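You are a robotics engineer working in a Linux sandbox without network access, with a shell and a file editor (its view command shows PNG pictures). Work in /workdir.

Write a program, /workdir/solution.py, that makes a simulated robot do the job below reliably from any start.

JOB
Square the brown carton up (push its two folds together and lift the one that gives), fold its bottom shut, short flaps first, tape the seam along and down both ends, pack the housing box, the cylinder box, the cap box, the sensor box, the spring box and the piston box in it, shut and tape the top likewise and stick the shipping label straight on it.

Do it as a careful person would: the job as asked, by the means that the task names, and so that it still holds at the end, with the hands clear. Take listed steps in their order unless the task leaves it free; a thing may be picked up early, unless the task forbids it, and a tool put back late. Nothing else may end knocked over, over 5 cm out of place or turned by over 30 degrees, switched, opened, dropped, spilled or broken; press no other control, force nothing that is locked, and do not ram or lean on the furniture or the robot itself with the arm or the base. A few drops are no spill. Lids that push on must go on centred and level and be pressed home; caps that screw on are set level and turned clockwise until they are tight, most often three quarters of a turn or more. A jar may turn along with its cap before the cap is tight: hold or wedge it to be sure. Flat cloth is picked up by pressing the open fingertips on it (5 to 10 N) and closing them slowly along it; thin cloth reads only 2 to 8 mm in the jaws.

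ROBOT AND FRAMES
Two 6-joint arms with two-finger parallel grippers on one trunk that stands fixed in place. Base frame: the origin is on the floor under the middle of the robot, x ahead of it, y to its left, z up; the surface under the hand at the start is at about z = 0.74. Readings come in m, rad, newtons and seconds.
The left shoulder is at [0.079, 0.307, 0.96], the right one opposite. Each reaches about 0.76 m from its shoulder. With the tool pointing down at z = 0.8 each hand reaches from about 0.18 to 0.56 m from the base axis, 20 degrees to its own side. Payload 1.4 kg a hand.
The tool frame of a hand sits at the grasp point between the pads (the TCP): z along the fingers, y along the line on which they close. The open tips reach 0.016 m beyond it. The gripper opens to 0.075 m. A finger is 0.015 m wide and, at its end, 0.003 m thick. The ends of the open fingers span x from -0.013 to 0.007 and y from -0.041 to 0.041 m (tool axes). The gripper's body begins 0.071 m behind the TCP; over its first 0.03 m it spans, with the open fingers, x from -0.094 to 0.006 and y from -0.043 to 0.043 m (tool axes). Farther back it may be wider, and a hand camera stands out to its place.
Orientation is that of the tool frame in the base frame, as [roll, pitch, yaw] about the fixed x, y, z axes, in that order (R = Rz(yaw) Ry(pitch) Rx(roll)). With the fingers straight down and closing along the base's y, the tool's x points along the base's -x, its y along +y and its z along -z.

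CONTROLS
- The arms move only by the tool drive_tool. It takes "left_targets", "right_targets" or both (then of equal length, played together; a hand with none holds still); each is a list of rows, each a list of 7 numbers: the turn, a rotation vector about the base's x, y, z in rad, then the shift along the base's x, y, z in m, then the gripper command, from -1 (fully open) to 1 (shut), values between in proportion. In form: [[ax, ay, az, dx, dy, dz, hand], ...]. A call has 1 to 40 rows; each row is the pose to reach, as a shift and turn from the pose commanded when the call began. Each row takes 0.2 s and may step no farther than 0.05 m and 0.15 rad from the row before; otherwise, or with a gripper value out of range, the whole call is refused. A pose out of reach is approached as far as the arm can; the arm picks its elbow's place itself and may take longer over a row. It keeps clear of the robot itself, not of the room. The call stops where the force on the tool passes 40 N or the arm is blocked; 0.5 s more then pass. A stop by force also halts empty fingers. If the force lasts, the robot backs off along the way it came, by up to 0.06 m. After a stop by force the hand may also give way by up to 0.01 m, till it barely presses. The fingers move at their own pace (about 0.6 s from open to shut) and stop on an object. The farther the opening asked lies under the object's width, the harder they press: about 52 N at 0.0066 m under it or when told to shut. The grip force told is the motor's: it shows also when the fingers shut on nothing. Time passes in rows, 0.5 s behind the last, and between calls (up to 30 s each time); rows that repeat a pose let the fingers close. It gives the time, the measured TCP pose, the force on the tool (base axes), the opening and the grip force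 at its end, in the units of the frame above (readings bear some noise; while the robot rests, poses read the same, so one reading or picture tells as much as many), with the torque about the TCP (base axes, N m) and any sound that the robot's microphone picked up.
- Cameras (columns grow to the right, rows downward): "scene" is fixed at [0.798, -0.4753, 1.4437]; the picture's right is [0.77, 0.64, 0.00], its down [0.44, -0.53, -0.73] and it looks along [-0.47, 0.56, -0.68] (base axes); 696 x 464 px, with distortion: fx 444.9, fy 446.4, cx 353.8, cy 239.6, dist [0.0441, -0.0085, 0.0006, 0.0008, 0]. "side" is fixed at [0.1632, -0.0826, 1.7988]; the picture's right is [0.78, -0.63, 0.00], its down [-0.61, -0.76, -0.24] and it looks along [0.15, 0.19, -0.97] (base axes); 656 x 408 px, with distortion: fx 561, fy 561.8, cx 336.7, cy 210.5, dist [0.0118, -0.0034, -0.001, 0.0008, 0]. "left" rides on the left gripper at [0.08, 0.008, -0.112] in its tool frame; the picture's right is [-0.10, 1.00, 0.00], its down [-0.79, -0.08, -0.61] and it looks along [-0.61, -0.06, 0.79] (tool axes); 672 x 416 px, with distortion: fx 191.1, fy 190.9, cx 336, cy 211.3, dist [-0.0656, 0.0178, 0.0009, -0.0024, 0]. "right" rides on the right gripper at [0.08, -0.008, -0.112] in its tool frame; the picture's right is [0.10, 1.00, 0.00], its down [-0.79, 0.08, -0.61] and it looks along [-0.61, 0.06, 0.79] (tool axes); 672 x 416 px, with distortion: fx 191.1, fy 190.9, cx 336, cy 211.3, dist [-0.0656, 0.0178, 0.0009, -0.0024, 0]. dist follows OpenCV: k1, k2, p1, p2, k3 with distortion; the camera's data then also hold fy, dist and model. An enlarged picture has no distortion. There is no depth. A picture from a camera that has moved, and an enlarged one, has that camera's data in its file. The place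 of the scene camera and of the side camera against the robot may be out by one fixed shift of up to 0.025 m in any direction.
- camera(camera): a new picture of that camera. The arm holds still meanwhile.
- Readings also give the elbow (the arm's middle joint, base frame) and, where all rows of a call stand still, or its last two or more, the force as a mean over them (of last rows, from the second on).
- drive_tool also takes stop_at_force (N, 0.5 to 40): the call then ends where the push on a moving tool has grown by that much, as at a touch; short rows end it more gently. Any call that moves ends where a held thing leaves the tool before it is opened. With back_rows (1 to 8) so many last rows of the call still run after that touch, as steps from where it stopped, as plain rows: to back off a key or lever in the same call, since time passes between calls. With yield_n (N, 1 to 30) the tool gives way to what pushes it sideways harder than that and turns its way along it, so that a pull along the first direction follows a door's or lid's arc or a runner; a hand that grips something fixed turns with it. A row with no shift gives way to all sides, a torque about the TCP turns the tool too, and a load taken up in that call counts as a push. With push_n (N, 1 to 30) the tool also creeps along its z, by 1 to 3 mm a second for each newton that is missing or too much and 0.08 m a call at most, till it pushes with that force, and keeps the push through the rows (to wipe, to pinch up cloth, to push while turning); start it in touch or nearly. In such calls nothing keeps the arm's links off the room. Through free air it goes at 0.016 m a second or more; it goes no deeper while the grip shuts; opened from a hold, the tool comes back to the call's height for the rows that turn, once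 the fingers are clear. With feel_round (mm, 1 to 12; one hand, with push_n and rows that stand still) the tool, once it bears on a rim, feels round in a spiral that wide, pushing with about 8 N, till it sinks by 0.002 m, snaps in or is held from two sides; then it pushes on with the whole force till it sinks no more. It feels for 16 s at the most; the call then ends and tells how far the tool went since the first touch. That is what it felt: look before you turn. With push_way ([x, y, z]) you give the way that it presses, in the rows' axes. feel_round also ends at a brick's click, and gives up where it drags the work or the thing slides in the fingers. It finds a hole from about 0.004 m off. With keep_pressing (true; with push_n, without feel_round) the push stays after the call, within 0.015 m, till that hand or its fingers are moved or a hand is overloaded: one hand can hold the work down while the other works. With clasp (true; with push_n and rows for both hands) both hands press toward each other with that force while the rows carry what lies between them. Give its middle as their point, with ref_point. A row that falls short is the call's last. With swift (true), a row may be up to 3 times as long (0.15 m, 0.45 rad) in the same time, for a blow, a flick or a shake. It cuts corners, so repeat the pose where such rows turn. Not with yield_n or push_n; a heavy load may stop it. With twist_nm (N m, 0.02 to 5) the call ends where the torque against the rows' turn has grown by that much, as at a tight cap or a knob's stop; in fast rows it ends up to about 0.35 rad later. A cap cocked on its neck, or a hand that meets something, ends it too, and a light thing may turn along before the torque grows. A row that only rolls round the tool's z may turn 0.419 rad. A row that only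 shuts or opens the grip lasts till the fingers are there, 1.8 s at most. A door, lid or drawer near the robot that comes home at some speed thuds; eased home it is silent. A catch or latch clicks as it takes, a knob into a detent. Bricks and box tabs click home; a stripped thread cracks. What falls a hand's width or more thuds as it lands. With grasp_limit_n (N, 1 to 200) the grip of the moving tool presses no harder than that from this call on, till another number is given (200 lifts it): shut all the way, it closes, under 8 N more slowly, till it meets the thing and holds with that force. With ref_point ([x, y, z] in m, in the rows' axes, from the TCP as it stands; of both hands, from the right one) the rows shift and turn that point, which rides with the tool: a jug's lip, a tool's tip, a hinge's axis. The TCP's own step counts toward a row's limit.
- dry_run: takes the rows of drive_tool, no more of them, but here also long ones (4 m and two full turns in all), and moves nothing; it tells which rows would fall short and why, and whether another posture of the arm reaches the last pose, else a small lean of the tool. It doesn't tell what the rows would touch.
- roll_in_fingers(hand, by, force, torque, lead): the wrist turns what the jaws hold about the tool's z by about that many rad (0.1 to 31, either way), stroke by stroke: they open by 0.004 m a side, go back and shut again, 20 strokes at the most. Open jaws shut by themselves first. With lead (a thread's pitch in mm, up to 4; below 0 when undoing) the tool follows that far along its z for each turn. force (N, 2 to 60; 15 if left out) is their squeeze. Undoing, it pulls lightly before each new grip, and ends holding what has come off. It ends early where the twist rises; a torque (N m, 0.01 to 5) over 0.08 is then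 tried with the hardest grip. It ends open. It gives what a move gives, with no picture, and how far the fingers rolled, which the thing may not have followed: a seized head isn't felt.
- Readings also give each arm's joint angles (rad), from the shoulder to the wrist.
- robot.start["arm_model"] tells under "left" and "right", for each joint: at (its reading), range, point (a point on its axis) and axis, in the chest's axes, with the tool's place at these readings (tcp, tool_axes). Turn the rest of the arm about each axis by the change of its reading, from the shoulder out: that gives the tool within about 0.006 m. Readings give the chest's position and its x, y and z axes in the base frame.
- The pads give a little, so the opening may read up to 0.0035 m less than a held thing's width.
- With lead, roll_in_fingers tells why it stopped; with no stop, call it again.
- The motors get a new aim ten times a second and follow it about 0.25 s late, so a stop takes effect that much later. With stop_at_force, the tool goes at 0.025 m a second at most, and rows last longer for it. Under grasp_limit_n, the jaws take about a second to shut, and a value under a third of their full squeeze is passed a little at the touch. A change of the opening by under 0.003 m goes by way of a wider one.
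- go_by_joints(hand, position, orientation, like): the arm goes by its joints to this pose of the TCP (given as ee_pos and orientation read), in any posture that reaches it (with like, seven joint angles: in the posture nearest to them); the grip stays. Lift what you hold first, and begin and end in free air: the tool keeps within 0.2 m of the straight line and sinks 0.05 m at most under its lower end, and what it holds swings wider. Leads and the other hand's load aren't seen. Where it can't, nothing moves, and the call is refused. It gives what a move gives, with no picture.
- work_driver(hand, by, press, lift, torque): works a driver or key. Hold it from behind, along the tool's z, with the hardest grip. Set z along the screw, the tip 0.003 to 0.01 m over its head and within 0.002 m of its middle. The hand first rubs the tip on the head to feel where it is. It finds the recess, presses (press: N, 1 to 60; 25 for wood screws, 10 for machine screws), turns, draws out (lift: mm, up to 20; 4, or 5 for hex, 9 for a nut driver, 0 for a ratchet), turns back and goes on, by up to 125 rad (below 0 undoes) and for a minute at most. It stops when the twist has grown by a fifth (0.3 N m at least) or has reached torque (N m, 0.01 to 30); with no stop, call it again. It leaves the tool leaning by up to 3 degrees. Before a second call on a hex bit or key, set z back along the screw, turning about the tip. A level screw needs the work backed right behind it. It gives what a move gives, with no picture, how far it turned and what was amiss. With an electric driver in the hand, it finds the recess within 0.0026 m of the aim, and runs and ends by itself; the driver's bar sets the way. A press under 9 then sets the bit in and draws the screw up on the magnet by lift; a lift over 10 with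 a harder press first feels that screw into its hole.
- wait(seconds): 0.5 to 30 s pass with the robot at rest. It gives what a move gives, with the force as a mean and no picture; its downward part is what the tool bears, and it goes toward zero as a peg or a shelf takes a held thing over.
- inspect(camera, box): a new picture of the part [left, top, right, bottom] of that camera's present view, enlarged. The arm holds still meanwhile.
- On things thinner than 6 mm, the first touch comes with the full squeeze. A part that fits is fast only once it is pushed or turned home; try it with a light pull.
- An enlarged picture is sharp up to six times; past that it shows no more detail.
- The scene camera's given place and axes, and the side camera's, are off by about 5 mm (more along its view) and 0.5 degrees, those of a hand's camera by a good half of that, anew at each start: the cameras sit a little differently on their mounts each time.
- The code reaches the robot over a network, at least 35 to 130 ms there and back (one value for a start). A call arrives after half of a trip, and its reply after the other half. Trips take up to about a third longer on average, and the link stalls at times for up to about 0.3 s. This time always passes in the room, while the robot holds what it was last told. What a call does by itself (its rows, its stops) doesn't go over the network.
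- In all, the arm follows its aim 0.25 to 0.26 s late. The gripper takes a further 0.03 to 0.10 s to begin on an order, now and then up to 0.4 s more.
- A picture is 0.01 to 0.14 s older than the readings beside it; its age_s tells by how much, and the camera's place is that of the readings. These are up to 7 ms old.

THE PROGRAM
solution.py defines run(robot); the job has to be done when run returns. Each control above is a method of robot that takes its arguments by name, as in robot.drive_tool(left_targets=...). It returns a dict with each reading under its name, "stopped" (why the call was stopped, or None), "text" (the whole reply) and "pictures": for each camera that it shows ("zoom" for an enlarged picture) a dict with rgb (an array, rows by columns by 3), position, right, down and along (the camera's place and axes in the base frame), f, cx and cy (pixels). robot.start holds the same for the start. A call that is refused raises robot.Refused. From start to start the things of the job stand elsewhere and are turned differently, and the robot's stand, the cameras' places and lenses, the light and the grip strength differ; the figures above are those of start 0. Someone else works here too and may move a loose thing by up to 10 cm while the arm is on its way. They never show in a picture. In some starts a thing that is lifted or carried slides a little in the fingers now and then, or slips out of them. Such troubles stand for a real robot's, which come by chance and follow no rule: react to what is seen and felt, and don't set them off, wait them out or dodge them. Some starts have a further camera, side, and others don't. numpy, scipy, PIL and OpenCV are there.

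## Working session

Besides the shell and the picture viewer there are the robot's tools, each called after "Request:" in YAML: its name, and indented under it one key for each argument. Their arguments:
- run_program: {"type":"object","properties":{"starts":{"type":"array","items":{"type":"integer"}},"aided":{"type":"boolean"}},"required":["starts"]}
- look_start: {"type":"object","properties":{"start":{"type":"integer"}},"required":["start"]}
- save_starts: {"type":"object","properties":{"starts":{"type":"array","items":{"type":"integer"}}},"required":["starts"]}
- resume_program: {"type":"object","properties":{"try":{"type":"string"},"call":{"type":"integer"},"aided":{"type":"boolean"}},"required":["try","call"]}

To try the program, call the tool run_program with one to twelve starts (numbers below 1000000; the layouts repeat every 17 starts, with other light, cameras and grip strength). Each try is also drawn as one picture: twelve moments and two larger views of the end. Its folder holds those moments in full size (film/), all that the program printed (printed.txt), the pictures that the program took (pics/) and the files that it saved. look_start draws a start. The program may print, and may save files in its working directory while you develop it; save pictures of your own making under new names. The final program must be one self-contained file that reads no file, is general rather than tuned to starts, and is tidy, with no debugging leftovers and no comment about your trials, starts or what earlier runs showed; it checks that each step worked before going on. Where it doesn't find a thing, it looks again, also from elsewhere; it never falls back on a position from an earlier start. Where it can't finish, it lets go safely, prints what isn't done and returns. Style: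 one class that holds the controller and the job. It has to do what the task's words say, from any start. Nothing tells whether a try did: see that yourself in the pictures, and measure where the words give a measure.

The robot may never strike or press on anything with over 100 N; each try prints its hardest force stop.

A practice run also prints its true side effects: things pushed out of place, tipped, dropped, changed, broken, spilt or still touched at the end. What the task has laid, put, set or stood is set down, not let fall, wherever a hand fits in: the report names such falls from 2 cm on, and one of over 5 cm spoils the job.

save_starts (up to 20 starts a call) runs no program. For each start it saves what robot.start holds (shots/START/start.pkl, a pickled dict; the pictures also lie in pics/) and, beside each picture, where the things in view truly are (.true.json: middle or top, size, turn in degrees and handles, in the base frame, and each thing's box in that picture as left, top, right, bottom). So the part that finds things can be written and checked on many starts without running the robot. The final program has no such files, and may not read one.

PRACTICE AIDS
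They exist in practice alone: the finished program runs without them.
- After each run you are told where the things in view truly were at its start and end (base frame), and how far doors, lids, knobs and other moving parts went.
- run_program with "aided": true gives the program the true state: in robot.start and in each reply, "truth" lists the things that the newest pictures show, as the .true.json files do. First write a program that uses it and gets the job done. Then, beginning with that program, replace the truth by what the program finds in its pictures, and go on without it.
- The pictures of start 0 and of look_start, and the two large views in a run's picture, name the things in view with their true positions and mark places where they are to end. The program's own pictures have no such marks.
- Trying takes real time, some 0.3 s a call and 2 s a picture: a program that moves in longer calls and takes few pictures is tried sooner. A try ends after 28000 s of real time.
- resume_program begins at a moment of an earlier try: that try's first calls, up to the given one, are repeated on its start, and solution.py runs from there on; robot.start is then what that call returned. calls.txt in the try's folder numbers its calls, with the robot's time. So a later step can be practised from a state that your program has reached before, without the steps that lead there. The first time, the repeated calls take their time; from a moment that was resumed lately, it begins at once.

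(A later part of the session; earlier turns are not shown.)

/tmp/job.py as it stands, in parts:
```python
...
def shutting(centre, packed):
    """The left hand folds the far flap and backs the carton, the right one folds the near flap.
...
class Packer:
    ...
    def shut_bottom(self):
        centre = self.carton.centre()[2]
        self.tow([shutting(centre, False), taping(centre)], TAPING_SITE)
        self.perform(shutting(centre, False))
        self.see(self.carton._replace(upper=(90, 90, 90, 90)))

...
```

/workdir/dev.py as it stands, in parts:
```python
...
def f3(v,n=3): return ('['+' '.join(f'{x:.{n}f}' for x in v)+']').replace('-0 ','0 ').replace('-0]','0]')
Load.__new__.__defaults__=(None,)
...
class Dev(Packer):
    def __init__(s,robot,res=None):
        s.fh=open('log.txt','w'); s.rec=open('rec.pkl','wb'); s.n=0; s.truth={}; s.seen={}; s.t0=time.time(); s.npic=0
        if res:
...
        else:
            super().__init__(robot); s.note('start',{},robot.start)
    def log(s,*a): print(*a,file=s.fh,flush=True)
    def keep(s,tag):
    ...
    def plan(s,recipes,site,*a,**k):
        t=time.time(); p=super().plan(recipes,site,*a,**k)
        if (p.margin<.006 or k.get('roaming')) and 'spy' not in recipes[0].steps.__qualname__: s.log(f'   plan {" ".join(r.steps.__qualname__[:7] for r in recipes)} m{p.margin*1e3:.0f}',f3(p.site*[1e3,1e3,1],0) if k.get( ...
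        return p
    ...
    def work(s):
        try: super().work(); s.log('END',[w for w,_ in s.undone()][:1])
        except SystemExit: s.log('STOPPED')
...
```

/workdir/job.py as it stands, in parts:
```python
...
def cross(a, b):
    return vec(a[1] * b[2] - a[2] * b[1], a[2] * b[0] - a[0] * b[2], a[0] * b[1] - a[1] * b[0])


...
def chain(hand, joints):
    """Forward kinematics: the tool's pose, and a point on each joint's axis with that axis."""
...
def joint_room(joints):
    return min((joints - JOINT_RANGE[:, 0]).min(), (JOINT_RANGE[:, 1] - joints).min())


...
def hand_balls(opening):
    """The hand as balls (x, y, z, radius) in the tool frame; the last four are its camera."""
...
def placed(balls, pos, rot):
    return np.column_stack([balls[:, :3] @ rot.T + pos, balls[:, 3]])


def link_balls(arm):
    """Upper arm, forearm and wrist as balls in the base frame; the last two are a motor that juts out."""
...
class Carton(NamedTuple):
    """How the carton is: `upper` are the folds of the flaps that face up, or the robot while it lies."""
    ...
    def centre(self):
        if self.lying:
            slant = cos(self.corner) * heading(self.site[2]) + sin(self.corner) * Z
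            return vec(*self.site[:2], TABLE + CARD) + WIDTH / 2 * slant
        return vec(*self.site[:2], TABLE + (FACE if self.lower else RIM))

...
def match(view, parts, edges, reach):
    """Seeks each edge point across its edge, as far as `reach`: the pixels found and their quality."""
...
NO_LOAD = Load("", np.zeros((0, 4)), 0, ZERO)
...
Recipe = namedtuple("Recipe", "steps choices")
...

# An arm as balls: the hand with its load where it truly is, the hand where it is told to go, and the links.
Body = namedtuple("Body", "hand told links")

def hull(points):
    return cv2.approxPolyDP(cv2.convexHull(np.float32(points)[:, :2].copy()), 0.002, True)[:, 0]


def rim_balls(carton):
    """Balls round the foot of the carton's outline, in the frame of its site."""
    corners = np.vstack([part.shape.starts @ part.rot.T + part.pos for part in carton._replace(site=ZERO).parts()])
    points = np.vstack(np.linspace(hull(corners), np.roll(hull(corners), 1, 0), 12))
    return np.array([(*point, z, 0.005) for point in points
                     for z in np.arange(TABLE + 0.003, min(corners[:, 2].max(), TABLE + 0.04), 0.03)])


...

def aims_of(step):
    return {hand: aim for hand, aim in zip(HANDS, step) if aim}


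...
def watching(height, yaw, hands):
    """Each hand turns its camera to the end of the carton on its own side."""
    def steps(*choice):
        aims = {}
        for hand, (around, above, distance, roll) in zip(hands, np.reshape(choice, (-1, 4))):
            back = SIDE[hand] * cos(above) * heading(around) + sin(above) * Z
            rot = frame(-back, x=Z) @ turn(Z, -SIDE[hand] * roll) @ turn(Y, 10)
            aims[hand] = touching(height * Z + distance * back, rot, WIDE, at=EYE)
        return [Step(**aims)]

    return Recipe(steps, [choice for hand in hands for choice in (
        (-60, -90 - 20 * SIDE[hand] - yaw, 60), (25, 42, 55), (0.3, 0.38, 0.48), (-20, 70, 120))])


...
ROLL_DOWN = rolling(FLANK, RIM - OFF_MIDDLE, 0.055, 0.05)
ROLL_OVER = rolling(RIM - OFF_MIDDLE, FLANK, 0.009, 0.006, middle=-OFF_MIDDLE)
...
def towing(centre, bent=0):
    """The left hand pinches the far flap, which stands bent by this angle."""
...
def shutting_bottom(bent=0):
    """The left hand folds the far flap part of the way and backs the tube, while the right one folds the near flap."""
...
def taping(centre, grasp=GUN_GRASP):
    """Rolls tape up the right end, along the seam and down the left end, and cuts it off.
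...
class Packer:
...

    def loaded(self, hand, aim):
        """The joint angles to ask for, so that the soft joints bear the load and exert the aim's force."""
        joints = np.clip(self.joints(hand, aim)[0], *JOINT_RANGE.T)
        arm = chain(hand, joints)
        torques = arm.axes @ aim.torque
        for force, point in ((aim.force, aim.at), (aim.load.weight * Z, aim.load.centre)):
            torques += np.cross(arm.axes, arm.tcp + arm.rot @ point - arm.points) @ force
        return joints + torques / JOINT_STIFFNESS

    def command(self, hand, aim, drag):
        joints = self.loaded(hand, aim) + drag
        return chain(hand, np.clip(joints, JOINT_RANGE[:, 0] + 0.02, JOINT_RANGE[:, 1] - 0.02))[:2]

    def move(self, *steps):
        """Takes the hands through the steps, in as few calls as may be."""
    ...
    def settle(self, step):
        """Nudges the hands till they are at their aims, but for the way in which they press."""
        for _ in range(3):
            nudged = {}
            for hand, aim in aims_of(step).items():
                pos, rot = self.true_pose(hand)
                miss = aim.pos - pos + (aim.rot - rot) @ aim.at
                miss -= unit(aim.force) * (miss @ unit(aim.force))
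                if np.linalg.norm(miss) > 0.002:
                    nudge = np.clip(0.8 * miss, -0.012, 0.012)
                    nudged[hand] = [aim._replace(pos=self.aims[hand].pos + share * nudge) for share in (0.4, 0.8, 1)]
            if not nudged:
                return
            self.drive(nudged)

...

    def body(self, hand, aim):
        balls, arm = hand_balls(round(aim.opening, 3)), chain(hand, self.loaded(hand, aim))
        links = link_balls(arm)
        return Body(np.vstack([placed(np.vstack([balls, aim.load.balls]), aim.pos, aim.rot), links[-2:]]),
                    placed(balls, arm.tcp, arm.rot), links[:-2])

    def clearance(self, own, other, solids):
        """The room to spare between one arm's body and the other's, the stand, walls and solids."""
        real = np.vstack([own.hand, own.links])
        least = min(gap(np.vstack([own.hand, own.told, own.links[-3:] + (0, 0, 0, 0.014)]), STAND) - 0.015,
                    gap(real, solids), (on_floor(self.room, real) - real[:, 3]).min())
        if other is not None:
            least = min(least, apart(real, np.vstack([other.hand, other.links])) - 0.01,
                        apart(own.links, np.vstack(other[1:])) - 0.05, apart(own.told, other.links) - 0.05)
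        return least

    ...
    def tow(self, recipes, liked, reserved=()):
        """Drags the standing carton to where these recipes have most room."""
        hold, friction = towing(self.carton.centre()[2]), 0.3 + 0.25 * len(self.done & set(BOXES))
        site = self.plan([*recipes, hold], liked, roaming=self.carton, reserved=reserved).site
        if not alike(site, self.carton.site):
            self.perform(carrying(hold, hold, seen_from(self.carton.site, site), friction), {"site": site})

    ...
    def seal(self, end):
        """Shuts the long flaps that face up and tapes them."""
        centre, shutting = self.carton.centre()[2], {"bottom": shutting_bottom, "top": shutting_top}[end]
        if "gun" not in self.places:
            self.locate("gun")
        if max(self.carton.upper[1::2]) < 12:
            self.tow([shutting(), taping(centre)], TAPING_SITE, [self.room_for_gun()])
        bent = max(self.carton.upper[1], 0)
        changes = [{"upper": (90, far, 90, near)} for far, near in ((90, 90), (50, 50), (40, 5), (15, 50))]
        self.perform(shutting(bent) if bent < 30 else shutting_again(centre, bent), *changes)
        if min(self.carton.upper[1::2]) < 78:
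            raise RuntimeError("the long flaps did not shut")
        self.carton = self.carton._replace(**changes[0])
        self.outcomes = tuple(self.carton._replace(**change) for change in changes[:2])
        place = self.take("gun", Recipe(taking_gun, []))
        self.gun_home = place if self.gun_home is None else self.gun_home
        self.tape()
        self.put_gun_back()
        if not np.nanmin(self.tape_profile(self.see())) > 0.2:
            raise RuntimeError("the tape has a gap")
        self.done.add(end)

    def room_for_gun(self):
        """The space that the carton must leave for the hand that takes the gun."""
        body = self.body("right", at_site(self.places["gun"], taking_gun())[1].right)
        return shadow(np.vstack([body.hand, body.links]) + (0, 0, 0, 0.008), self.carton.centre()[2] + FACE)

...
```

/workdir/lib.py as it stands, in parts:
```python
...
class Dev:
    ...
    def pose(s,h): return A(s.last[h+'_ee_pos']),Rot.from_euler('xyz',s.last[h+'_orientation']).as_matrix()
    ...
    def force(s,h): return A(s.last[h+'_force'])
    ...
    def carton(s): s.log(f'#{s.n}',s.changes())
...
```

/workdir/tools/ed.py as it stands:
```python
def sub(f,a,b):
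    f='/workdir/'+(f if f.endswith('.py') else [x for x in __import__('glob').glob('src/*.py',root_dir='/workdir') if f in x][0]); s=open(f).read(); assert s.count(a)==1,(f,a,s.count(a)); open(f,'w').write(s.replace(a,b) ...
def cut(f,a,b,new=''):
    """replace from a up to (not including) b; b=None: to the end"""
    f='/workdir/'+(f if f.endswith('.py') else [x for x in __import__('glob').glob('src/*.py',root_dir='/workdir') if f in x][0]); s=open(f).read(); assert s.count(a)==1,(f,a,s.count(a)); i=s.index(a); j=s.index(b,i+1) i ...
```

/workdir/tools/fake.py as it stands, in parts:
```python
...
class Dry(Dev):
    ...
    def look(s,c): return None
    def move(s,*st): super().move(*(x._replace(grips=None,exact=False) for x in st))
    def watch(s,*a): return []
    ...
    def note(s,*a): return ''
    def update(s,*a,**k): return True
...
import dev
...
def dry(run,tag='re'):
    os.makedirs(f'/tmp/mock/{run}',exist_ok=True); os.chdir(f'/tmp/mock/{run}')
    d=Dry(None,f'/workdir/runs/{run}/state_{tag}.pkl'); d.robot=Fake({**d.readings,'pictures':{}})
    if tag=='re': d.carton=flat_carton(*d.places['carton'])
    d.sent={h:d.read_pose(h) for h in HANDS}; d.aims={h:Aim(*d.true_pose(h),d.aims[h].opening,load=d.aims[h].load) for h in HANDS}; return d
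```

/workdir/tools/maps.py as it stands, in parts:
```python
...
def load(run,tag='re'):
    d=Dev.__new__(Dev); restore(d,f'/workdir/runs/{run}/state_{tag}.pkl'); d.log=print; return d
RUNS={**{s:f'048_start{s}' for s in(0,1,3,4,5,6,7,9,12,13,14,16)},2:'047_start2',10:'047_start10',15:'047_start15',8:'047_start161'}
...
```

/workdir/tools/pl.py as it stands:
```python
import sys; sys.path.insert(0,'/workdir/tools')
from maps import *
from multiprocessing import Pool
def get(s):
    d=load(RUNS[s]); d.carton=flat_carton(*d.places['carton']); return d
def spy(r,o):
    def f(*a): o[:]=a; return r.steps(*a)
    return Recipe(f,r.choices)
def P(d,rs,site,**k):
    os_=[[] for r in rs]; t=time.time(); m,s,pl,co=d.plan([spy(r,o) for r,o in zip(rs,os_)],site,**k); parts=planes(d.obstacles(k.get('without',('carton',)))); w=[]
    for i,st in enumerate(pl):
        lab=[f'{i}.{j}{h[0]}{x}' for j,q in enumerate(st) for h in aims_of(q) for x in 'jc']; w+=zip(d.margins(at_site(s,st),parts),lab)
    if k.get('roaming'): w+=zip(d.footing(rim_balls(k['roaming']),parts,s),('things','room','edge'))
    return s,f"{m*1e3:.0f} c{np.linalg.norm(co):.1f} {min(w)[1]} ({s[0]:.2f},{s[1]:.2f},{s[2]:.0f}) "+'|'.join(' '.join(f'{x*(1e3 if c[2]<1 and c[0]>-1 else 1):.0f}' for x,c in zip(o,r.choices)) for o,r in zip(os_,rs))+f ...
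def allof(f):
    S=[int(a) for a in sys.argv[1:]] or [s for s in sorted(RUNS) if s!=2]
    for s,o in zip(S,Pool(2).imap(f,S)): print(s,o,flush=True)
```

```bash
cd /workdir; python - <<'E'
import sys; sys.path.insert(0,'/workdir/tools')
from ed import *
cut('dev.py',"            s.unsure=set(); s.__dict__","        else:\n            super().__init__","            restore(s,res); s.robot=robot\n")
sub('dev.py',"class Dev(Packer):","""Load.__new__.__defaults__=(None,)
def restore(s,res):
    s.unsure=set(); s.done={'survey'}; s.outcomes=(); s.gun_home=None; s.__dict__.update(pickle.load(open(res,'rb')))
    s.aims={h:a if a.load.centre is not None else a._replace(load=NO_LOAD) for h,a in s.aims.items()}
class Dev(Packer):""")
sub('tools/maps.py',"d.__dict__.update(pickle.load(open(f'/workdir/runs/{run}/state_{tag}.pkl','rb')))","restore(d,f'/workdir/runs/{run}/state_{tag}.pkl')")
sub('tools/pl.py',"rim_balls(k['roaming']),s,parts)","rim_balls(k['roaming']),parts,s)")
sub('tools/fake.py',"    def update(s,*a,**k): return True\n","""    def update(s,*a,**k): return True
    def tape_profile(s,v): return np.ones(3)
    def refind(s,v,m,g,*a): return g,.9
import dev
dev.fit=lambda v,m,g,*a,**k:(np.array(g),0,.9)
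""")
E
cat > /tmp/t2.py <<'E'
import sys; sys.path.insert(0,'/workdir/tools')
from pl import *
from fake import dry
import cProfile,pstats
d=dry(sys.argv[1],sys.argv[2]); d.keep=lambda t:d.log(t,f'{time.process_time():.0f}'); d.stop=(sys.argv[3:] or [None])[0]
d.work()
print(' | '.join(l.strip()[:400] for l in open('log.txt') if not l.startswith(('#','==='))))
E
python /tmp/t2.py 050_start22 survey
```

```text
Trouble: there is no room to work
Trouble: there is no room to work
Trouble: there is no room to work
plan squarin rolling pinchin m-1  2s | plan squarin rolling pinchin m5 [394 -160 -94] 26s | plan squarin rolling pinchin m5  3s | plan squarin m5  2s | square_up 37 | stand_up 37 | plan tucking pinchin m12 [442 33 -87] 7s | tuck_bottom 47 | plan shuttin taping. towing. m6 [442 -48 -36] 30s | plan watchin m-25  0s | FAIL seal-bottom RuntimeError('there is no room to work') seal:1811 tow:1748 perform:1704 see:1652 | fail80 78 | plan watchin m-25  0s | FAIL recover RuntimeError('there is no room to work') recover:1945 see:1652 steps_for:1686 | fail82 78 | plan watchin m-25  0s | FAIL recover RuntimeError('there is no room to work') recover:1945 see:1652 steps_for:1686 | fail83 78 | plan watchin m-25  0s | FAIL recover RuntimeError('there is no room to work') recover:1945 see:1652 steps_for:1686 | fail84 79 | STOPPED
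```

```bash
cd /workdir; cat > /tmp/t3.py <<'E'
import sys; sys.path.insert(0,'/workdir/tools')
from pl import *
import cProfile,pstats
d=load('050_start22','survey'); d.carton=Carton(vec(.442,-.048,-36),90,(90,0,90,0),0,False)
s=d.carton.site
for hs in (HANDS,['left'],['right']): print(P(d,[watching(TABLE+RIM,s[2],hs)],s,without=())[1])
pr=cProfile.Profile(); pr.enable(); d.plan([shutting_bottom(),taping(TABLE+RIM)],s); pr.disable(); pstats.Stats(pr).sort_stats('cumtime').print_stats(22)
E
python /tmp/t3.py | cut -c1-120 | sed 's#/tmp/mock/##;s#/workdir/##' | grep -v "^$"
```

```text
-24 c12.2 0.0rj (0.44,-0.05,-36) -34 42 380 70 -60 26 300 119 0s
36 c0.0 0.0lj (0.44,-0.05,-36) -34 42 380 70 0s
-24 c12.2 0.0rj (0.44,-0.05,-36) -60 26 300 119 0s
   plan shuttin taping. m6  8s
         7714802 function calls (7707150 primitive calls) in 7.553 seconds
   Ordered by: cumulative time
   List reduced from 277 to 22 due to restriction <22>
   ncalls  tottime  percall  cumtime  percall filename:lineno(function)
        1    0.007    0.007    7.565    7.565 dev.py:70(plan)
        1    0.000    0.000    7.557    7.557 job.py:1396(plan)
      260    0.009    0.000    7.530    0.029 job.py:1409(outcome)
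      288    0.006    0.000    7.512    0.026 job.py:1404(judge)
      288    0.061    0.000    6.911    0.024 job.py:1379(margins)
      241    0.001    0.000    6.850    0.028 job.py:1432(<lambda>)
    15264    0.248    0.000    3.400    0.000 job.py:1216(loaded)
     7632    0.051    0.000    2.904    0.000 job.py:1303(body)
    22896    0.157    0.000    1.739    0.000 job.py:1202(joints)
     7632    0.084    0.000    1.612    0.000 job.py:1309(clearance)
```

```bash
cd /workdir; python - <<'E'
import sys; sys.path.insert(0,'/workdir/tools')
from ed import *
sub('e_moves','''        (-60, -90 - 20 * SIDE[hand] - yaw, 60), (25, 42, 55), (0.3, 0.38, 0.48), (-20, 70, 120))])''','''        (-120, np.clip(-90 - 20 * SIDE[hand] - yaw, -55, 55), 120), (25, 42, 55), (0.3, 0.38, 0.48), (-20, 70, 120))])''')
cut('f_core','    def loaded(','    def move(','''    def command(self, hand, aim, drag):
        joints = loaded(hand, aim, self.joints(hand, aim)[0]) + drag
        return chain(hand, np.clip(joints, JOINT_RANGE[:, 0] + 0.02, JOINT_RANGE[:, 1] - 0.02))[:2]

''')
sub('d_aims','def aims_of(step):','''def loaded(hand, aim, joints):
    """The joint angles to ask for in place of these, so that the soft joints bear the aim's load and force."""
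    joints = np.clip(joints, *JOINT_RANGE.T)
    if not (aim.force.any() or aim.load.weight):
        return joints
    arm, weight = chain(hand, joints), aim.load.weight * Z
    moments = (aim.torque + cross(arm.rot @ aim.at, aim.force) + cross(arm.rot @ aim.load.centre, weight)
               + cross((arm.tcp - arm.points).T, aim.force + weight).T)
    return joints + (arm.axes * moments).sum(1) / JOINT_STIFFNESS


def aims_of(step):''')
cut('d_aims','# An arm as balls','\n\ndef hull','''# An arm as balls: the hand with its load where it truly is, the hand where it is told to go, and the links;
# and the room that its joints have left, in radians.
Body = namedtuple("Body", "hand told links room")
''')
cut('f_core','    def body(','    def clearance','''    def body(self, hand, aim):
        joints, room = self.joints(hand, aim)
        told = loaded(hand, aim, joints)
        balls, arm = hand_balls(round(aim.opening, 3)), chain(hand, told)
        links = link_balls(arm)
        return Body(np.vstack([placed(np.vstack([balls, aim.load.balls]), aim.pos, aim.rot), links[-2:]]),
                    placed(balls, arm.tcp, arm.rot), links[:-2],
                    min(room - 0.1, joint_room(told), 2 * (JOINT_GIVE - np.abs(told - joints).max())))

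''')
sub('f_core','np.vstack(other[1:])','np.vstack(other[1:3])')
sub('f_core','''            for hand, aim in aims_of(step).items():
                (joints, room), told = self.joints(hand, aim), self.loaded(hand, aim)
                room = min(room - 0.1, joint_room(told), 2 * (JOINT_GIVE - np.abs(told - joints).max()))
                margins += [0.1 * room, self''','''            for hand in aims_of(step):
                margins += [0.1 * bodies[hand].room, self''')
E
python /tmp/t2.py 050_start22 survey
```

```text
Trouble: there is no room to work
Trouble: there is no room to work
Trouble: there is no room to work
plan squarin rolling pinchin m-1  2s | plan squarin rolling pinchin m5 [394 -160 -94] 16s | plan squarin rolling pinchin m5  2s | plan squarin m5  1s | square_up 24 | stand_up 25 | plan tucking pinchin m12 [442 33 -87] 4s | tuck_bottom 30 | plan shuttin taping. towing. m6 [442 -48 -36] 19s | plan shuttin m6  1s | seal-bottom 54 | plan rolling m-40  0s | FAIL lay_down RuntimeError('there is no room to work') lay_down:1741 perform:1698 steps_for:1690 | fail106 54 | recover111 55 | plan rolling m-40  0s | FAIL lay_down RuntimeError('there is no room to work') lay_down:1741 perform:1698 steps_for:1690 | fail111 55 | recover116 55 | plan rolling m-40  0s | FAIL lay_down RuntimeError('there is no room to work') lay_down:1741 perform:1698 steps_for:1690 | fail116 56 | recover121 56 | plan rolling m-40  1s | FAIL lay_down RuntimeError('there is no room to work') lay_down:1741 perform:1698 steps_for:1690 | fail121 57 | STOPPED
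```

```bash
cd /workdir; cat > /tmp/t1.py <<'E'
import sys; sys.path.insert(0,'/workdir/tools')
from pl import *
def f(s):
    d=get(s); d.log=lambda *a:0; d.carton=c=Carton(vec(.4,0,-75),90,(90,0,90,0),0,False)
    return P(d,[shutting_bottom(),taping(TABLE+RIM),ROLL_DOWN,ROLL_OVER,towing(TABLE+RIM)],TAPING_SITE,roaming=c,reserved=[d.room_for_gun()])[1].split('|')[0][:34]
allof(f)
E
time python /tmp/t1.py
```

```text
0 -2 c4.4 1.12lj (0.37,-0.11,-53) -6
1 5 c1.8 1.12lj (0.41,-0.14,-51) -69
3 1 c2.6 1.12lj (0.41,-0.06,-43) -67
4 7 c1.3 1.12lj (0.43,-0.13,-49) -68
5 1 c2.5 1.12lj (0.40,-0.11,-49) -69
6 5 c2.0 1.12lj (0.40,-0.13,-50) -68
7 7 c1.6 1.12lj (0.41,-0.14,-50) -68
8 1 c2.6 1.12lj (0.39,-0.13,-51) -68
9 4 c2.1 1.12lj (0.41,-0.10,-46) -67
10 -1 c3.5 1.12lj (0.40,-0.06,-45) -7
12 -5 c6.7 1.19rc (0.41,-0.00,-40) -6
13 -7 c7.7 1.19rc (0.41,0.00,-39) -68
14 -0 c2.9 1.12lj (0.42,-0.05,-42) -6
15 3 c2.3 1.12lj (0.39,-0.14,-52) -68
16 -2 c4.5 1.12lj (0.39,-0.05,-44) -6
real	3m38.342s
user	6m50.524s
sys	0m0.557s
```

```bash
cd /workdir; python - <<'E'
import sys; sys.path.insert(0,'/workdir/tools')
from ed import *
sub('h_carton','''        centre, shutting = self.carton.centre()[2], {"bottom": shutting_bottom, "top": shutting_top}[end]
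''','''        centre = self.carton.centre()[2]
        shutting, *later = {"bottom": (shutting_bottom, ROLL_DOWN, ROLL_OVER),
                            "top": (shutting_top, Recipe(labelling, []))}[end]
''')
sub('h_carton','self.tow([shutting(), taping(centre)],','self.tow([shutting(), taping(centre), *later],')
E
python /tmp/t2.py 050_start22 survey
cat > solution.py <<'E'
import sys; sys.path.insert(0,'/workdir')
from dev import *
def run(robot):
    d=Dev(robot); d.work()
E
cp solution.py /tmp/whole.py
cat > tools/sum.py <<'E'
"""short summary of the logs of a batch"""
import sys,glob,re
for r in sorted(glob.glob(f'/workdir/runs/{sys.argv[1]}*'),key=lambda r:int(r.split('start')[1])):
    L=open(r+'/log.txt').read().split('\n'); st=[l for l in L if l.startswith('===')]; n=int(r.split('start')[1])
    print(f'--- {r[14:]} (L{n%17})',st[-1][4:] if st else '',L[-2][:40])
    for l in L:
        if l.startswith('FAIL'): f=re.sub(r"RuntimeError|; the commanded pose.*'|[(')]",'',l[5:])[:170]
        elif l.startswith('=== fail'): print('  #'+l.split()[3],f)
        elif re.match(r'=== (?!recover)\S+\d call',l): print('  again',l.split()[1])
E
(while true; do top -bn1 | head -14 | tail -8 | awk '{print $9,$10,$12}' | tr '\n' '|' ; free -m | grep Mem; sleep 120; done > /tmp/top.log 2>&1 &) 
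```

```text
plan squarin rolling pinchin m-1  1s | plan squarin rolling pinchin m5 [394 -160 -94] 15s | plan squarin rolling pinchin m5  2s | plan squarin m5  1s | square_up 23 | stand_up 24 | plan tucking pinchin m12 [442 33 -87] 4s | tuck_bottom 29 | plan shuttin taping. rolling rolling towing. m2 [403 -111 -48] 24s | plan taping. m2  1s | plan taping. m2  1s | seal-bottom 59 | lay_down 59 | turn_upright 60 | plan stowing stowing stowing stowing stowing stowing towing. m12 [410 0 -40] 4s | plan taking_ m-7  0s | pack-housing 66 | pack-cylinder 66 | plan taking_ m1  0s | plan taking_ m6  0s | pack-cap 67 | pack-sensor 67 | plan taking_ m-24  0s | plan taking_ m-24  0s | pack-spring 67 | plan taking_ m-3  0s | pack-piston 68 | plan tucking towing. m12 [371 21 -79] 3s | tuck_top 71 | plan shuttin taping. labelli towing. m-1 [451 -156 -51] 27s | plan shuttin m-1  2s | plan taping. m3  2s | plan taping. m3  2s | seal-top 106 | plan taking_ m4  0s | lay_label 106 | press_label 107 | park-left-right 107 | END []
```

Request:
run_program:
  starts: [35,37,38,40,41]
  aided: true

```text
start 35: the program ran to its end; ended at 836 s after 265 calls; force stops 0; side effects: none; picture: runs/073_start35/film.png
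truly, at the start (base frame, m): brown carton middle [0.486, 0.012, 0.742], turned -82.0 degrees; housing box middle [0.51, 0.253, 0.763], turned 175.0 degrees; brown carton inside top [0.447, 0.006, 0.818], turned -82.0 degrees; cylinder box middle [0.381, 0.269, 0.765], turned 170.0 degrees; cap box middle [0.52, 0.332, 0.766], turned 172.0 degrees; sensor box middle [0.391, 0.349, 0.761], turned 176.0 degrees; spring box middle [0.529, 0.405, 0.762], turned 177.0 degrees; piston box middle [0.4, 0.421, 0.763], turned 171.0 degrees; shipping label middle [0.592, -0.372, 0.815], turned -75.0 degrees; brown carton left bottom flap middle [0.402, 0.035, 0.748], turned to 0.0 degrees (shut 90.0, open 0.0); brown carton front bottom flap middle [0.403, 0.0, 0.742], turned to 0.0 degrees (shut 90.0, open 0.0); brown carton back bottom flap middle [0.425, -0.148, 0.751], turned to 0.0 degrees (shut 90.0, open 0.0); brown carton left wall middle [0.481, 0.047, 0.748], turned to 2.0 degrees (shut 90.0, open 0.0); brown carton right bottom flap middle [0.433, -0.182, 0.744], turned to -0.0 degrees (shut 90.0, open 0.0); order board middle [0.453, 0.346, 0.744], turned 173.0 degrees; brown carton back wall middle [0.507, -0.136, 0.751], turned to 178.0 degrees (shut 90.0, open 0.0)
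truly, at the end (base frame, m): brown carton middle [0.357, -0.181, 0.859], turned -15.0 degrees; housing box middle [0.51, 0.253, 0.763], turned 175.0 degrees; brown carton inside top [0.376, -0.108, 0.9], turned -15.0 degrees; cylinder box middle [0.381, 0.269, 0.765], turned 170.0 degrees; cap box middle [0.52, 0.332, 0.766], turned 172.0 degrees; sensor box middle [0.391, 0.349, 0.761], turned 176.0 degrees; spring box middle [0.529, 0.405, 0.762], turned 177.0 degrees; piston box middle [0.4, 0.421, 0.763], turned 171.0 degrees; shipping label middle [0.592, -0.372, 0.815], turned -75.0 degrees; brown carton front bottom flap middle [0.366, -0.145, 0.907], turned to 87.1 degrees (shut 90.0, open 0.0); brown carton back bottom flap middle [0.393, -0.072, 0.908], turned to 87.2 degrees (shut 90.0, open 0.0); brown carton back wall middle [0.403, -0.035, 0.861], turned to 92.6 degrees (shut 90.0, open 0.0); brown carton left bottom flap middle [0.308, -0.091, 0.898], turned to 95.4 degrees (shut 90.0, open 0.0); brown carton left wall middle [0.272, -0.079, 0.86], turned to 87.4 degrees (shut 90.0, open 0.0); brown carton right bottom flap middle [0.451, -0.126, 0.899], turned to 94.3 degrees (shut 90.0, open 0.0); brown carton front top flap middle [0.354, -0.191, 0.777], turned to -16.7 degrees (shut 90.0, open 0.0)
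truly, parts that move: brown carton left bottom flap turns from 90 (shut) to 0 (open) degrees: 0 at the start, -0.3 to 171.9 on the way, 95.4 at the end; brown carton front bottom flap turns from 90 (shut) to 0 (open) degrees: 0 at the start, 0 to 87.2 on the way, 87.1 at the end; brown carton back bottom flap turns from 90 (shut) to 0 (open) degrees: 0 at the start, -0.1 to 90.7 on the way, 87.2 at the end; brown carton left wall turns from 90 (shut) to 0 (open) degrees: 2 at the start, 2 to 91 on the way, 87.4 at the end; brown carton right bottom flap turns from 90 (shut) to 0 (open) degrees: -0 at the start, -0 to 169.8 on the way, 94.3 at the end; brown carton back wall turns from 90 (shut) to 0 (open) degrees: 178 at the start, 45 to 178 on the way, 92.6 at the end; brown carton right wall turns from 90 (shut) to 0 (open) degrees: 2 at the start, 2 to 135 on the way, 87.4 at the end; brown carton right top flap turns from 90 (shut) to 0 (open) degrees: -0 at the start, -0 to 1.3 on the way, 1.3 at the end
Trouble: the carton is not as it should be
Trouble: the tape has a gap
Trouble: there is no room to work

start 37: the program ran to its end; ended at 445 s after 140 calls; force stops 0; side effects: none; picture: runs/073_start37/film.png
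truly, at the start (base frame, m): brown carton middle [0.446, 0.06, 0.742], turned -110.0 degrees; housing box middle [0.52, 0.457, 0.763], turned -84.0 degrees; brown carton inside top [0.408, 0.073, 0.818], turned -110.0 degrees; cylinder box middle [0.528, 0.327, 0.765], turned -89.0 degrees; cap box middle [0.44, 0.452, 0.766], turned -87.0 degrees; sensor box middle [0.449, 0.322, 0.761], turned -83.0 degrees; spring box middle [0.367, 0.447, 0.762], turned -82.0 degrees; piston box middle [0.376, 0.317, 0.763], turned -88.0 degrees; shipping label middle [0.601, -0.294, 0.815], turned -72.0 degrees; brown carton back bottom flap middle [0.317, -0.053, 0.751], turned to 0.0 degrees (shut 90.0, open 0.0); order board middle [0.44, 0.383, 0.744], turned -86.0 degrees; brown carton front bottom flap middle [0.367, 0.088, 0.742], turned to 0.0 degrees (shut 90.0, open 0.0); brown carton right bottom flap middle [0.308, -0.087, 0.744], turned to -0.0 degrees (shut 90.0, open 0.0); brown carton left bottom flap middle [0.382, 0.12, 0.748], turned to 0.0 degrees (shut 90.0, open 0.0); brown carton back wall middle [0.396, -0.081, 0.751], turned to 178.0 degrees (shut 90.0, open 0.0); brown carton right wall middle [0.384, -0.114, 0.744], turned to 2.0 degrees (shut 90.0, open 0.0)
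truly, at the end (base frame, m): brown carton middle [0.415, 0.07, 0.742], turned -100.0 degrees; housing box middle [0.52, 0.457, 0.763], turned -84.0 degrees; brown carton inside top [0.376, 0.077, 0.818], turned -100.0 degrees; cylinder box middle [0.528, 0.327, 0.765], turned -89.0 degrees; cap box middle [0.44, 0.452, 0.766], turned -87.0 degrees; sensor box middle [0.449, 0.322, 0.761], turned -83.0 degrees; spring box middle [0.367, 0.447, 0.762], turned -82.0 degrees; piston box middle [0.376, 0.317, 0.763], turned -88.0 degrees; shipping label middle [0.601, -0.294, 0.815], turned -72.0 degrees; red tape gun middle [0.391, -0.421, 0.769], turned -97.0 degrees; order board middle [0.44, 0.383, 0.744], turned -86.0 degrees; brown carton left bottom flap middle [0.342, 0.119, 0.748], turned to 0.3 degrees (shut 90.0, open 0.0); brown carton right bottom flap middle [0.303, -0.098, 0.744], turned to -0.0 degrees (shut 90.0, open 0.0); brown carton right wall middle [0.381, -0.112, 0.744], turned to 2.0 degrees (shut 90.0, open 0.0); brown carton front bottom flap middle [0.332, 0.085, 0.742], turned to 0.0 degrees (shut 90.0, open 0.0); brown carton back bottom flap middle [0.305, -0.063, 0.751], turned to 0.4 degrees (shut 90.0, open 0.0)
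truly, parts that move: brown carton back bottom flap turns from 90 (shut) to 0 (open) degrees: 0 at the start, 0 to 0.5 on the way, 0.4 at the end; brown carton front bottom flap turns from 90 (shut) to 0 (open) degrees: 0 at the start, 0 to 0.1 on the way, 0 at the end; brown carton right bottom flap turns from 90 (shut) to 0 (open) degrees: -0 at the start, -0.1 to -0 on the way, -0 at the end; brown carton left bottom flap turns from 90 (shut) to 0 (open) degrees: 0 at the start, 0 to 0.3 on the way, 0.3 at the end; brown carton back wall turns from 90 (shut) to 0 (open) degrees: 178 at the start, 178 to 178 on the way, 178 at the end; brown carton right wall turns from 90 (shut) to 0 (open) degrees: 2 at the start, 2 to 2 on the way, 2 at the end; brown carton left wall turns from 90 (shut) to 0 (open) degrees: 2 at the start, 2 to 2 on the way, 2 at the end; brown carton back top flap turns from 90 (shut) to 0 (open) degrees: 0 at the start, 0 to 0.5 on the way, 0.4 at the end
Not done: square the carton up, stand it on end, fold the short bottom flaps, shut and tape the bottom, lay the carton down, turn it upright, pack the housing box, pack the cylinder box, pack the cap box, pack the sensor box, pack the spring box, pack the piston box, fold the short top flaps, shut and tape the top, lay the label on, press the label down

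start 38: the program ran to its end; ended at 344 s after 104 calls; force stops 0; side effects: pk board was pushed out of place; picture: runs/073_start38/film.png
truly, at the start (base frame, m): brown carton middle [0.368, -0.034, 0.742], turned -101.0 degrees; housing box middle [0.45, 0.333, 0.763], turned -92.0 degrees; brown carton inside top [0.329, -0.026, 0.818], turned -101.0 degrees; cylinder box middle [0.441, 0.203, 0.765], turned -97.0 degrees; cap box middle [0.37, 0.338, 0.766], turned -95.0 degrees; sensor box middle [0.362, 0.208, 0.761], turned -91.0 degrees; spring box middle [0.297, 0.343, 0.762], turned -90.0 degrees; piston box middle [0.289, 0.213, 0.763], turned -96.0 degrees; shipping label middle [0.506, -0.466, 0.815], turned -106.0 degrees; order board middle [0.361, 0.27, 0.744], turned -94.0 degrees; brown carton front bottom flap middle [0.286, -0.017, 0.742], turned to 0.0 degrees (shut 90.0, open 0.0); brown carton left bottom flap middle [0.297, 0.016, 0.748], turned to 0.0 degrees (shut 90.0, open 0.0); brown carton back bottom flap middle [0.256, -0.164, 0.751], turned to 0.0 degrees (shut 90.0, open 0.0); brown carton left wall middle [0.375, 0.0, 0.748], turned to 2.0 degrees (shut 90.0, open 0.0); brown carton back wall middle [0.338, -0.181, 0.751], turned to 178.0 degrees (shut 90.0, open 0.0); brown carton right bottom flap middle [0.253, -0.199, 0.744], turned to -0.0 degrees (shut 90.0, open 0.0)
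truly, at the end (base frame, m): brown carton middle [0.387, 0.081, 0.769], turned -71.0 degrees; housing box middle [0.416, 0.375, 0.763], turned -95.0 degrees; brown carton inside top [0.351, 0.058, 0.844], turned -71.0 degrees; cylinder box middle [0.4, 0.247, 0.765], turned -100.0 degrees; cap box middle [0.337, 0.385, 0.766], turned -98.0 degrees; sensor box middle [0.32, 0.256, 0.761], turned -94.0 degrees; spring box middle [0.264, 0.394, 0.762], turned -93.0 degrees; piston box middle [0.248, 0.265, 0.763], turned -99.0 degrees; shipping label middle [0.506, -0.466, 0.815], turned -106.0 degrees; brown carton left top flap middle [0.451, 0.139, 0.782], turned to -0.5 degrees (shut 90.0, open 0.0); brown carton left wall middle [0.376, 0.113, 0.78], turned to 2.1 degrees (shut 90.0, open 0.0); brown carton front top flap middle [0.467, 0.108, 0.772], turned to 0.3 degrees (shut 90.0, open 0.0); brown carton left bottom flap middle [0.3, 0.086, 0.778], turned to 0.5 degrees (shut 90.0, open 0.0); brown carton front bottom flap middle [0.308, 0.053, 0.767], turned to -0.4 degrees (shut 90.0, open 0.0); brown carton right bottom flap middle [0.373, -0.119, 0.748], turned to 1.3 degrees (shut 90.0, open 0.0); brown carton back bottom flap middle [0.358, -0.088, 0.759], turned to -0.9 degrees (shut 90.0, open 0.0)
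truly, parts that move: brown carton front bottom flap turns from 90 (shut) to 0 (open) degrees: 0 at the start, -0.4 to 0 on the way, -0.4 at the end; brown carton left bottom flap turns from 90 (shut) to 0 (open) degrees: 0 at the start, 0 to 0.5 on the way, 0.5 at the end; brown carton back bottom flap turns from 90 (shut) to 0 (open) degrees: 0 at the start, -0.9 to 0 on the way, -0.9 at the end; brown carton left wall turns from 90 (shut) to 0 (open) degrees: 2 at the start, 2 to 2.1 on the way, 2.1 at the end; brown carton back wall turns from 90 (shut) to 0 (open) degrees: 178 at the start, 177.9 to 178 on the way, 177.9 at the end; brown carton right bottom flap turns from 90 (shut) to 0 (open) degrees: -0 at the start, -0 to 1.3 on the way, 1.3 at the end; brown carton right wall turns from 90 (shut) to 0 (open) degrees: 2 at the start, 2 to 2.1 on the way, 2.1 at the end; brown carton left top flap turns from 90 (shut) to 0 (open) degrees: 0 at the start, -1.2 to 0 on the way, -0.5 at the end
Trouble: the carton is not as it should be
Trouble: the carton is not as it should be
Trouble: the carton is not as it should be

start 40: the program ran to its end; ended at 376 s after 140 calls; force stops 1, the hardest at 40 N; side effects: pk carton is still touched; pk carton back is still touched; picture: runs/073_start40/film.png
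truly, at the start (base frame, m): brown carton middle [0.488, -0.068, 0.742], turned -93.0 degrees; housing box middle [0.507, 0.343, 0.763], turned -89.0 degrees; brown carton inside top [0.449, -0.066, 0.818], turned -93.0 degrees; cylinder box middle [0.505, 0.213, 0.765], turned -94.0 degrees; cap box middle [0.427, 0.344, 0.766], turned -92.0 degrees; sensor box middle [0.425, 0.214, 0.761], turned -88.0 degrees; spring box middle [0.354, 0.345, 0.762], turned -87.0 degrees; piston box middle [0.352, 0.215, 0.763], turned -93.0 degrees; shipping label middle [0.562, -0.453, 0.815], turned -98.0 degrees; brown carton front bottom flap middle [0.405, -0.063, 0.742], turned to 0.0 degrees (shut 90.0, open 0.0); brown carton left bottom flap middle [0.411, -0.028, 0.748], turned to 0.0 degrees (shut 90.0, open 0.0); order board middle [0.421, 0.276, 0.744], turned -91.0 degrees; brown carton back bottom flap middle [0.396, -0.213, 0.751], turned to 0.0 degrees (shut 90.0, open 0.0); brown carton left wall middle [0.49, -0.033, 0.748], turned to 2.0 degrees (shut 90.0, open 0.0); brown carton back wall middle [0.48, -0.218, 0.751], turned to 178.0 degrees (shut 90.0, open 0.0); brown carton left top flap middle [0.57, -0.038, 0.748], turned to 0.0 degrees (shut 90.0, open 0.0)
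truly, at the end (base frame, m): brown carton middle [0.365, -0.073, 0.742], turned -95.0 degrees; housing box middle [0.507, 0.343, 0.763], turned -89.0 degrees; brown carton inside top [0.326, -0.07, 0.819], turned -95.0 degrees; cylinder box middle [0.505, 0.213, 0.765], turned -94.0 degrees; cap box middle [0.427, 0.344, 0.766], turned -92.0 degrees; sensor box middle [0.425, 0.214, 0.761], turned -88.0 degrees; spring box middle [0.354, 0.345, 0.762], turned -87.0 degrees; piston box middle [0.352, 0.215, 0.763], turned -93.0 degrees; shipping label middle [0.562, -0.453, 0.815], turned -98.0 degrees; brown carton left wall middle [0.368, -0.038, 0.749], turned to 2.0 degrees (shut 90.0, open 0.0); brown carton right wall middle [0.348, -0.258, 0.744], turned to 2.0 degrees (shut 90.0, open 0.0); brown carton right bottom flap middle [0.269, -0.25, 0.744], turned to 0.0 degrees (shut 90.0, open 0.0); brown carton left bottom flap middle [0.289, -0.031, 0.749], turned to 0.0 degrees (shut 90.0, open 0.0); brown carton back wall middle [0.351, -0.223, 0.751], turned to 178.0 degrees (shut 90.0, open 0.0); brown carton left top flap middle [0.448, -0.046, 0.749], turned to 0.0 degrees (shut 90.0, open 0.0); brown carton right top flap middle [0.428, -0.265, 0.744], turned to 0.0 degrees (shut 90.0, open 0.0)
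truly, parts that move: brown carton front bottom flap turns from 90 (shut) to 0 (open) degrees: 0 at the start, 0 to 0.1 on the way, 0.1 at the end; brown carton left bottom flap turns from 90 (shut) to 0 (open) degrees: 0 at the start, 0 to 0 on the way, 0 at the end; brown carton back bottom flap turns from 90 (shut) to 0 (open) degrees: 0 at the start, 0 to 0 on the way, 0 at the end; brown carton left wall turns from 90 (shut) to 0 (open) degrees: 2 at the start, 2 to 2 on the way, 2 at the end; brown carton back wall turns from 90 (shut) to 0 (open) degrees: 178 at the start, 178 to 178 on the way, 178 at the end; brown carton left top flap turns from 90 (shut) to 0 (open) degrees: 0 at the start, 0 to 0 on the way, 0 at the end; brown carton front top flap turns from 90 (shut) to 0 (open) degrees: 0 at the start, 0 to 0 on the way, 0 at the end; brown carton back top flap turns from 90 (shut) to 0 (open) degrees: 0 at the start, 0 to 0 on the way, 0 at the end
Trouble: stopped in row 20 (left hand): the force on the tool passed its limit at 40 N (the readings are from after the stop); the commanded pose is now the measured one
Trouble: the right hand cannot reach where it should
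Trouble: the right hand cannot reach where it should

start 41: the program ran to its end; ended at 396 s after 133 calls; force stops 0; side effects: none; picture: runs/073_start41/film.png
truly, at the start (base frame, m): brown carton middle [0.457, -0.124, 0.742], turned -92.0 degrees; housing box middle [0.525, 0.258, 0.763], turned -82.0 degrees; brown carton inside top [0.418, -0.123, 0.818], turned -92.0 degrees; cylinder box middle [0.539, 0.128, 0.765], turned -87.0 degrees; cap box middle [0.445, 0.249, 0.766], turned -85.0 degrees; sensor box middle [0.459, 0.12, 0.761], turned -81.0 degrees; spring box middle [0.373, 0.241, 0.762], turned -80.0 degrees; piston box middle [0.387, 0.112, 0.763], turned -86.0 degrees; shipping label middle [0.648, -0.504, 0.815], turned -71.0 degrees; brown carton front bottom flap middle [0.373, -0.121, 0.742], turned to 0.0 degrees (shut 90.0, open 0.0); brown carton back bottom flap middle [0.367, -0.271, 0.751], turned to 0.0 degrees (shut 90.0, open 0.0); brown carton left bottom flap middle [0.379, -0.086, 0.748], turned to 0.0 degrees (shut 90.0, open 0.0); brown carton back wall middle [0.451, -0.274, 0.751], turned to 178.0 degrees (shut 90.0, open 0.0); brown carton right bottom flap middle [0.37, -0.306, 0.744], turned to -0.0 degrees (shut 90.0, open 0.0); brown carton left wall middle [0.458, -0.089, 0.748], turned to 2.0 degrees (shut 90.0, open 0.0); order board middle [0.448, 0.181, 0.744], turned -84.0 degrees
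truly, at the end (base frame, m): brown carton middle [0.433, -0.073, 0.742], turned -81.0 degrees; housing box middle [0.525, 0.259, 0.763], turned -82.0 degrees; cylinder box middle [0.54, 0.13, 0.765], turned -87.0 degrees; cap box middle [0.445, 0.25, 0.766], turned -85.0 degrees; sensor box middle [0.46, 0.121, 0.761], turned -81.0 degrees; spring box middle [0.373, 0.242, 0.762], turned -80.0 degrees; piston box middle [0.388, 0.113, 0.763], turned -86.0 degrees; shipping label middle [0.648, -0.504, 0.815], turned -71.0 degrees; brown carton right bottom flap middle [0.373, -0.211, 0.817], turned to 1.1 degrees (shut 90.0, open 0.0); brown carton back bottom flap middle [0.355, -0.117, 0.892], turned to 0.1 degrees (shut 90.0, open 0.0); brown carton right wall middle [0.452, -0.199, 0.817], turned to 77.9 degrees (shut 90.0, open 0.0); brown carton back wall middle [0.437, -0.104, 0.892], turned to 102.1 degrees (shut 90.0, open 0.0); order board middle [0.448, 0.182, 0.744], turned -84.0 degrees; brown carton right top flap middle [0.531, -0.187, 0.816], turned to -0.0 degrees (shut 90.0, open 0.0); brown carton front bottom flap middle [0.35, -0.086, 0.743], turned to 1.2 degrees (shut 90.0, open 0.0); red tape gun middle [0.478, -0.544, 0.769], turned -105.0 degrees
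truly, parts that move: brown carton front bottom flap turns from 90 (shut) to 0 (open) degrees: 0 at the start, 0 to 1.2 on the way, 1.2 at the end; brown carton back bottom flap turns from 90 (shut) to 0 (open) degrees: 0 at the start, 0 to 0.1 on the way, 0.1 at the end; brown carton left bottom flap turns from 90 (shut) to 0 (open) degrees: 0 at the start, 0 to 0.6 on the way, 0.6 at the end; brown carton back wall turns from 90 (shut) to 0 (open) degrees: 178 at the start, 49.6 to 178 on the way, 102.1 at the end; brown carton right bottom flap turns from 90 (shut) to 0 (open) degrees: -0 at the start, -0 to 1.2 on the way, 1.1 at the end; brown carton left wall turns from 90 (shut) to 0 (open) degrees: 2 at the start, 2 to 84.7 on the way, 77.9 at the end; brown carton right wall turns from 90 (shut) to 0 (open) degrees: 2 at the start, 2 to 130.4 on the way, 77.9 at the end; brown carton left top flap turns from 90 (shut) to 0 (open) degrees: 0 at the start, -0.1 to 1.2 on the way, 1.2 at the end
Not done: stand it on end, fold the short bottom flaps, shut and tape the bottom, lay the carton down, turn it upright, pack the housing box, pack the cylinder box, pack the cap box, pack the sensor box, pack the spring box, pack the piston box, fold the short top flaps, shut and tape the top, lay the label on, press the label down
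```

```bash
cd /workdir; python tools/sum.py 073; tail -8 /tmp/top.log | head -3
```

```text
--- 073_start35 (L1) fail263 call 263 t=833 real=849 cpu=139 STOPPED
  #130 seal-bottom the carton is not as it should be seal:1820 perform:1708 see:1663
  #191 seal-bottom the tape has a gap seal:1830
  #254 lay_down there is no room to work lay_down:1741 perform:1698 steps_for:1690
  #263 lay_down there is no room to work lay_down:1741 perform:1698 steps_for:1690
--- 073_start37 (L3) park-left-right call 140 t=445 real=373 cpu=62 END ['square the carton up']
  again square_up77
  again square_up106
  again square_up122
  again square_up138
--- 073_start38 (L4) fail102 call 102 t=338 real=331 cpu=73 STOPPED
  #75 square_up the carton is not as it should be square_up:1726 perform:1708 see:1663
  #84 recover the carton is not as it should be recover:1951 see:1663
  #93 recover the carton is not as it should be recover:1951 see:1663
  #102 recover the carton is not as it should be recover:1951 see:1663
--- 073_start40 (L6) fail138 call 138 t=375 real=337 cpu=55 STOPPED
  #65 square_up stopped in row 20 left hand: the force on the tool passed its limit at 40 N the readings are from after the stop square_up:1726 perform:1706 move:1242 drive:45
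  #87 square_up the right hand cannot reach where it should square_up:1726 perform:1706 move:1242 drive:45
  #113 square_up the right hand cannot reach where it should square_up:1726 perform:1706 move:1242 drive:45
  #138 square_up the right hand cannot reach where it should square_up:1726 perform:1706 move:1242 drive:45
--- 073_start41 (L7) park-left-right call 133 t=396 real=342 cpu=54 END ['stand it on end']
  again stand_up89
  again stand_up103
  again stand_up117
  again stand_up131
%CPU %MEM COMMAND|5.0 0.4 python3.13|0.0 0.3 process_a+|0.0 0.0 kthreadd|0.0 0.0 pool_work+|0.0 0.0 kworker/R+|0.0 0.0 kworker/R+|0.0 0.0 kworker/R+|Mem:            3984         227        3842          13          78        3757
%CPU %MEM COMMAND|0.0 0.4 process_a+|0.0 0.0 kthreadd|0.0 0.0 pool_work+|0.0 0.0 kworker/R+|0.0 0.0 kworker/R+|0.0 0.0 kworker/R+|0.0 0.0 kworker/R+|Mem:            3984         973        2879          13         357        3011
%CPU %MEM COMMAND|99.3 9.6 python3.13|94.5 11.5 python3.13|0.0 0.4 process_a+|0.0 0.0 kthreadd|0.0 0.0 pool_work+|0.0 0.0 kworker/R+|0.0 0.0 kworker/R+|Mem:            3984        2149        1643          13         418        1835
```

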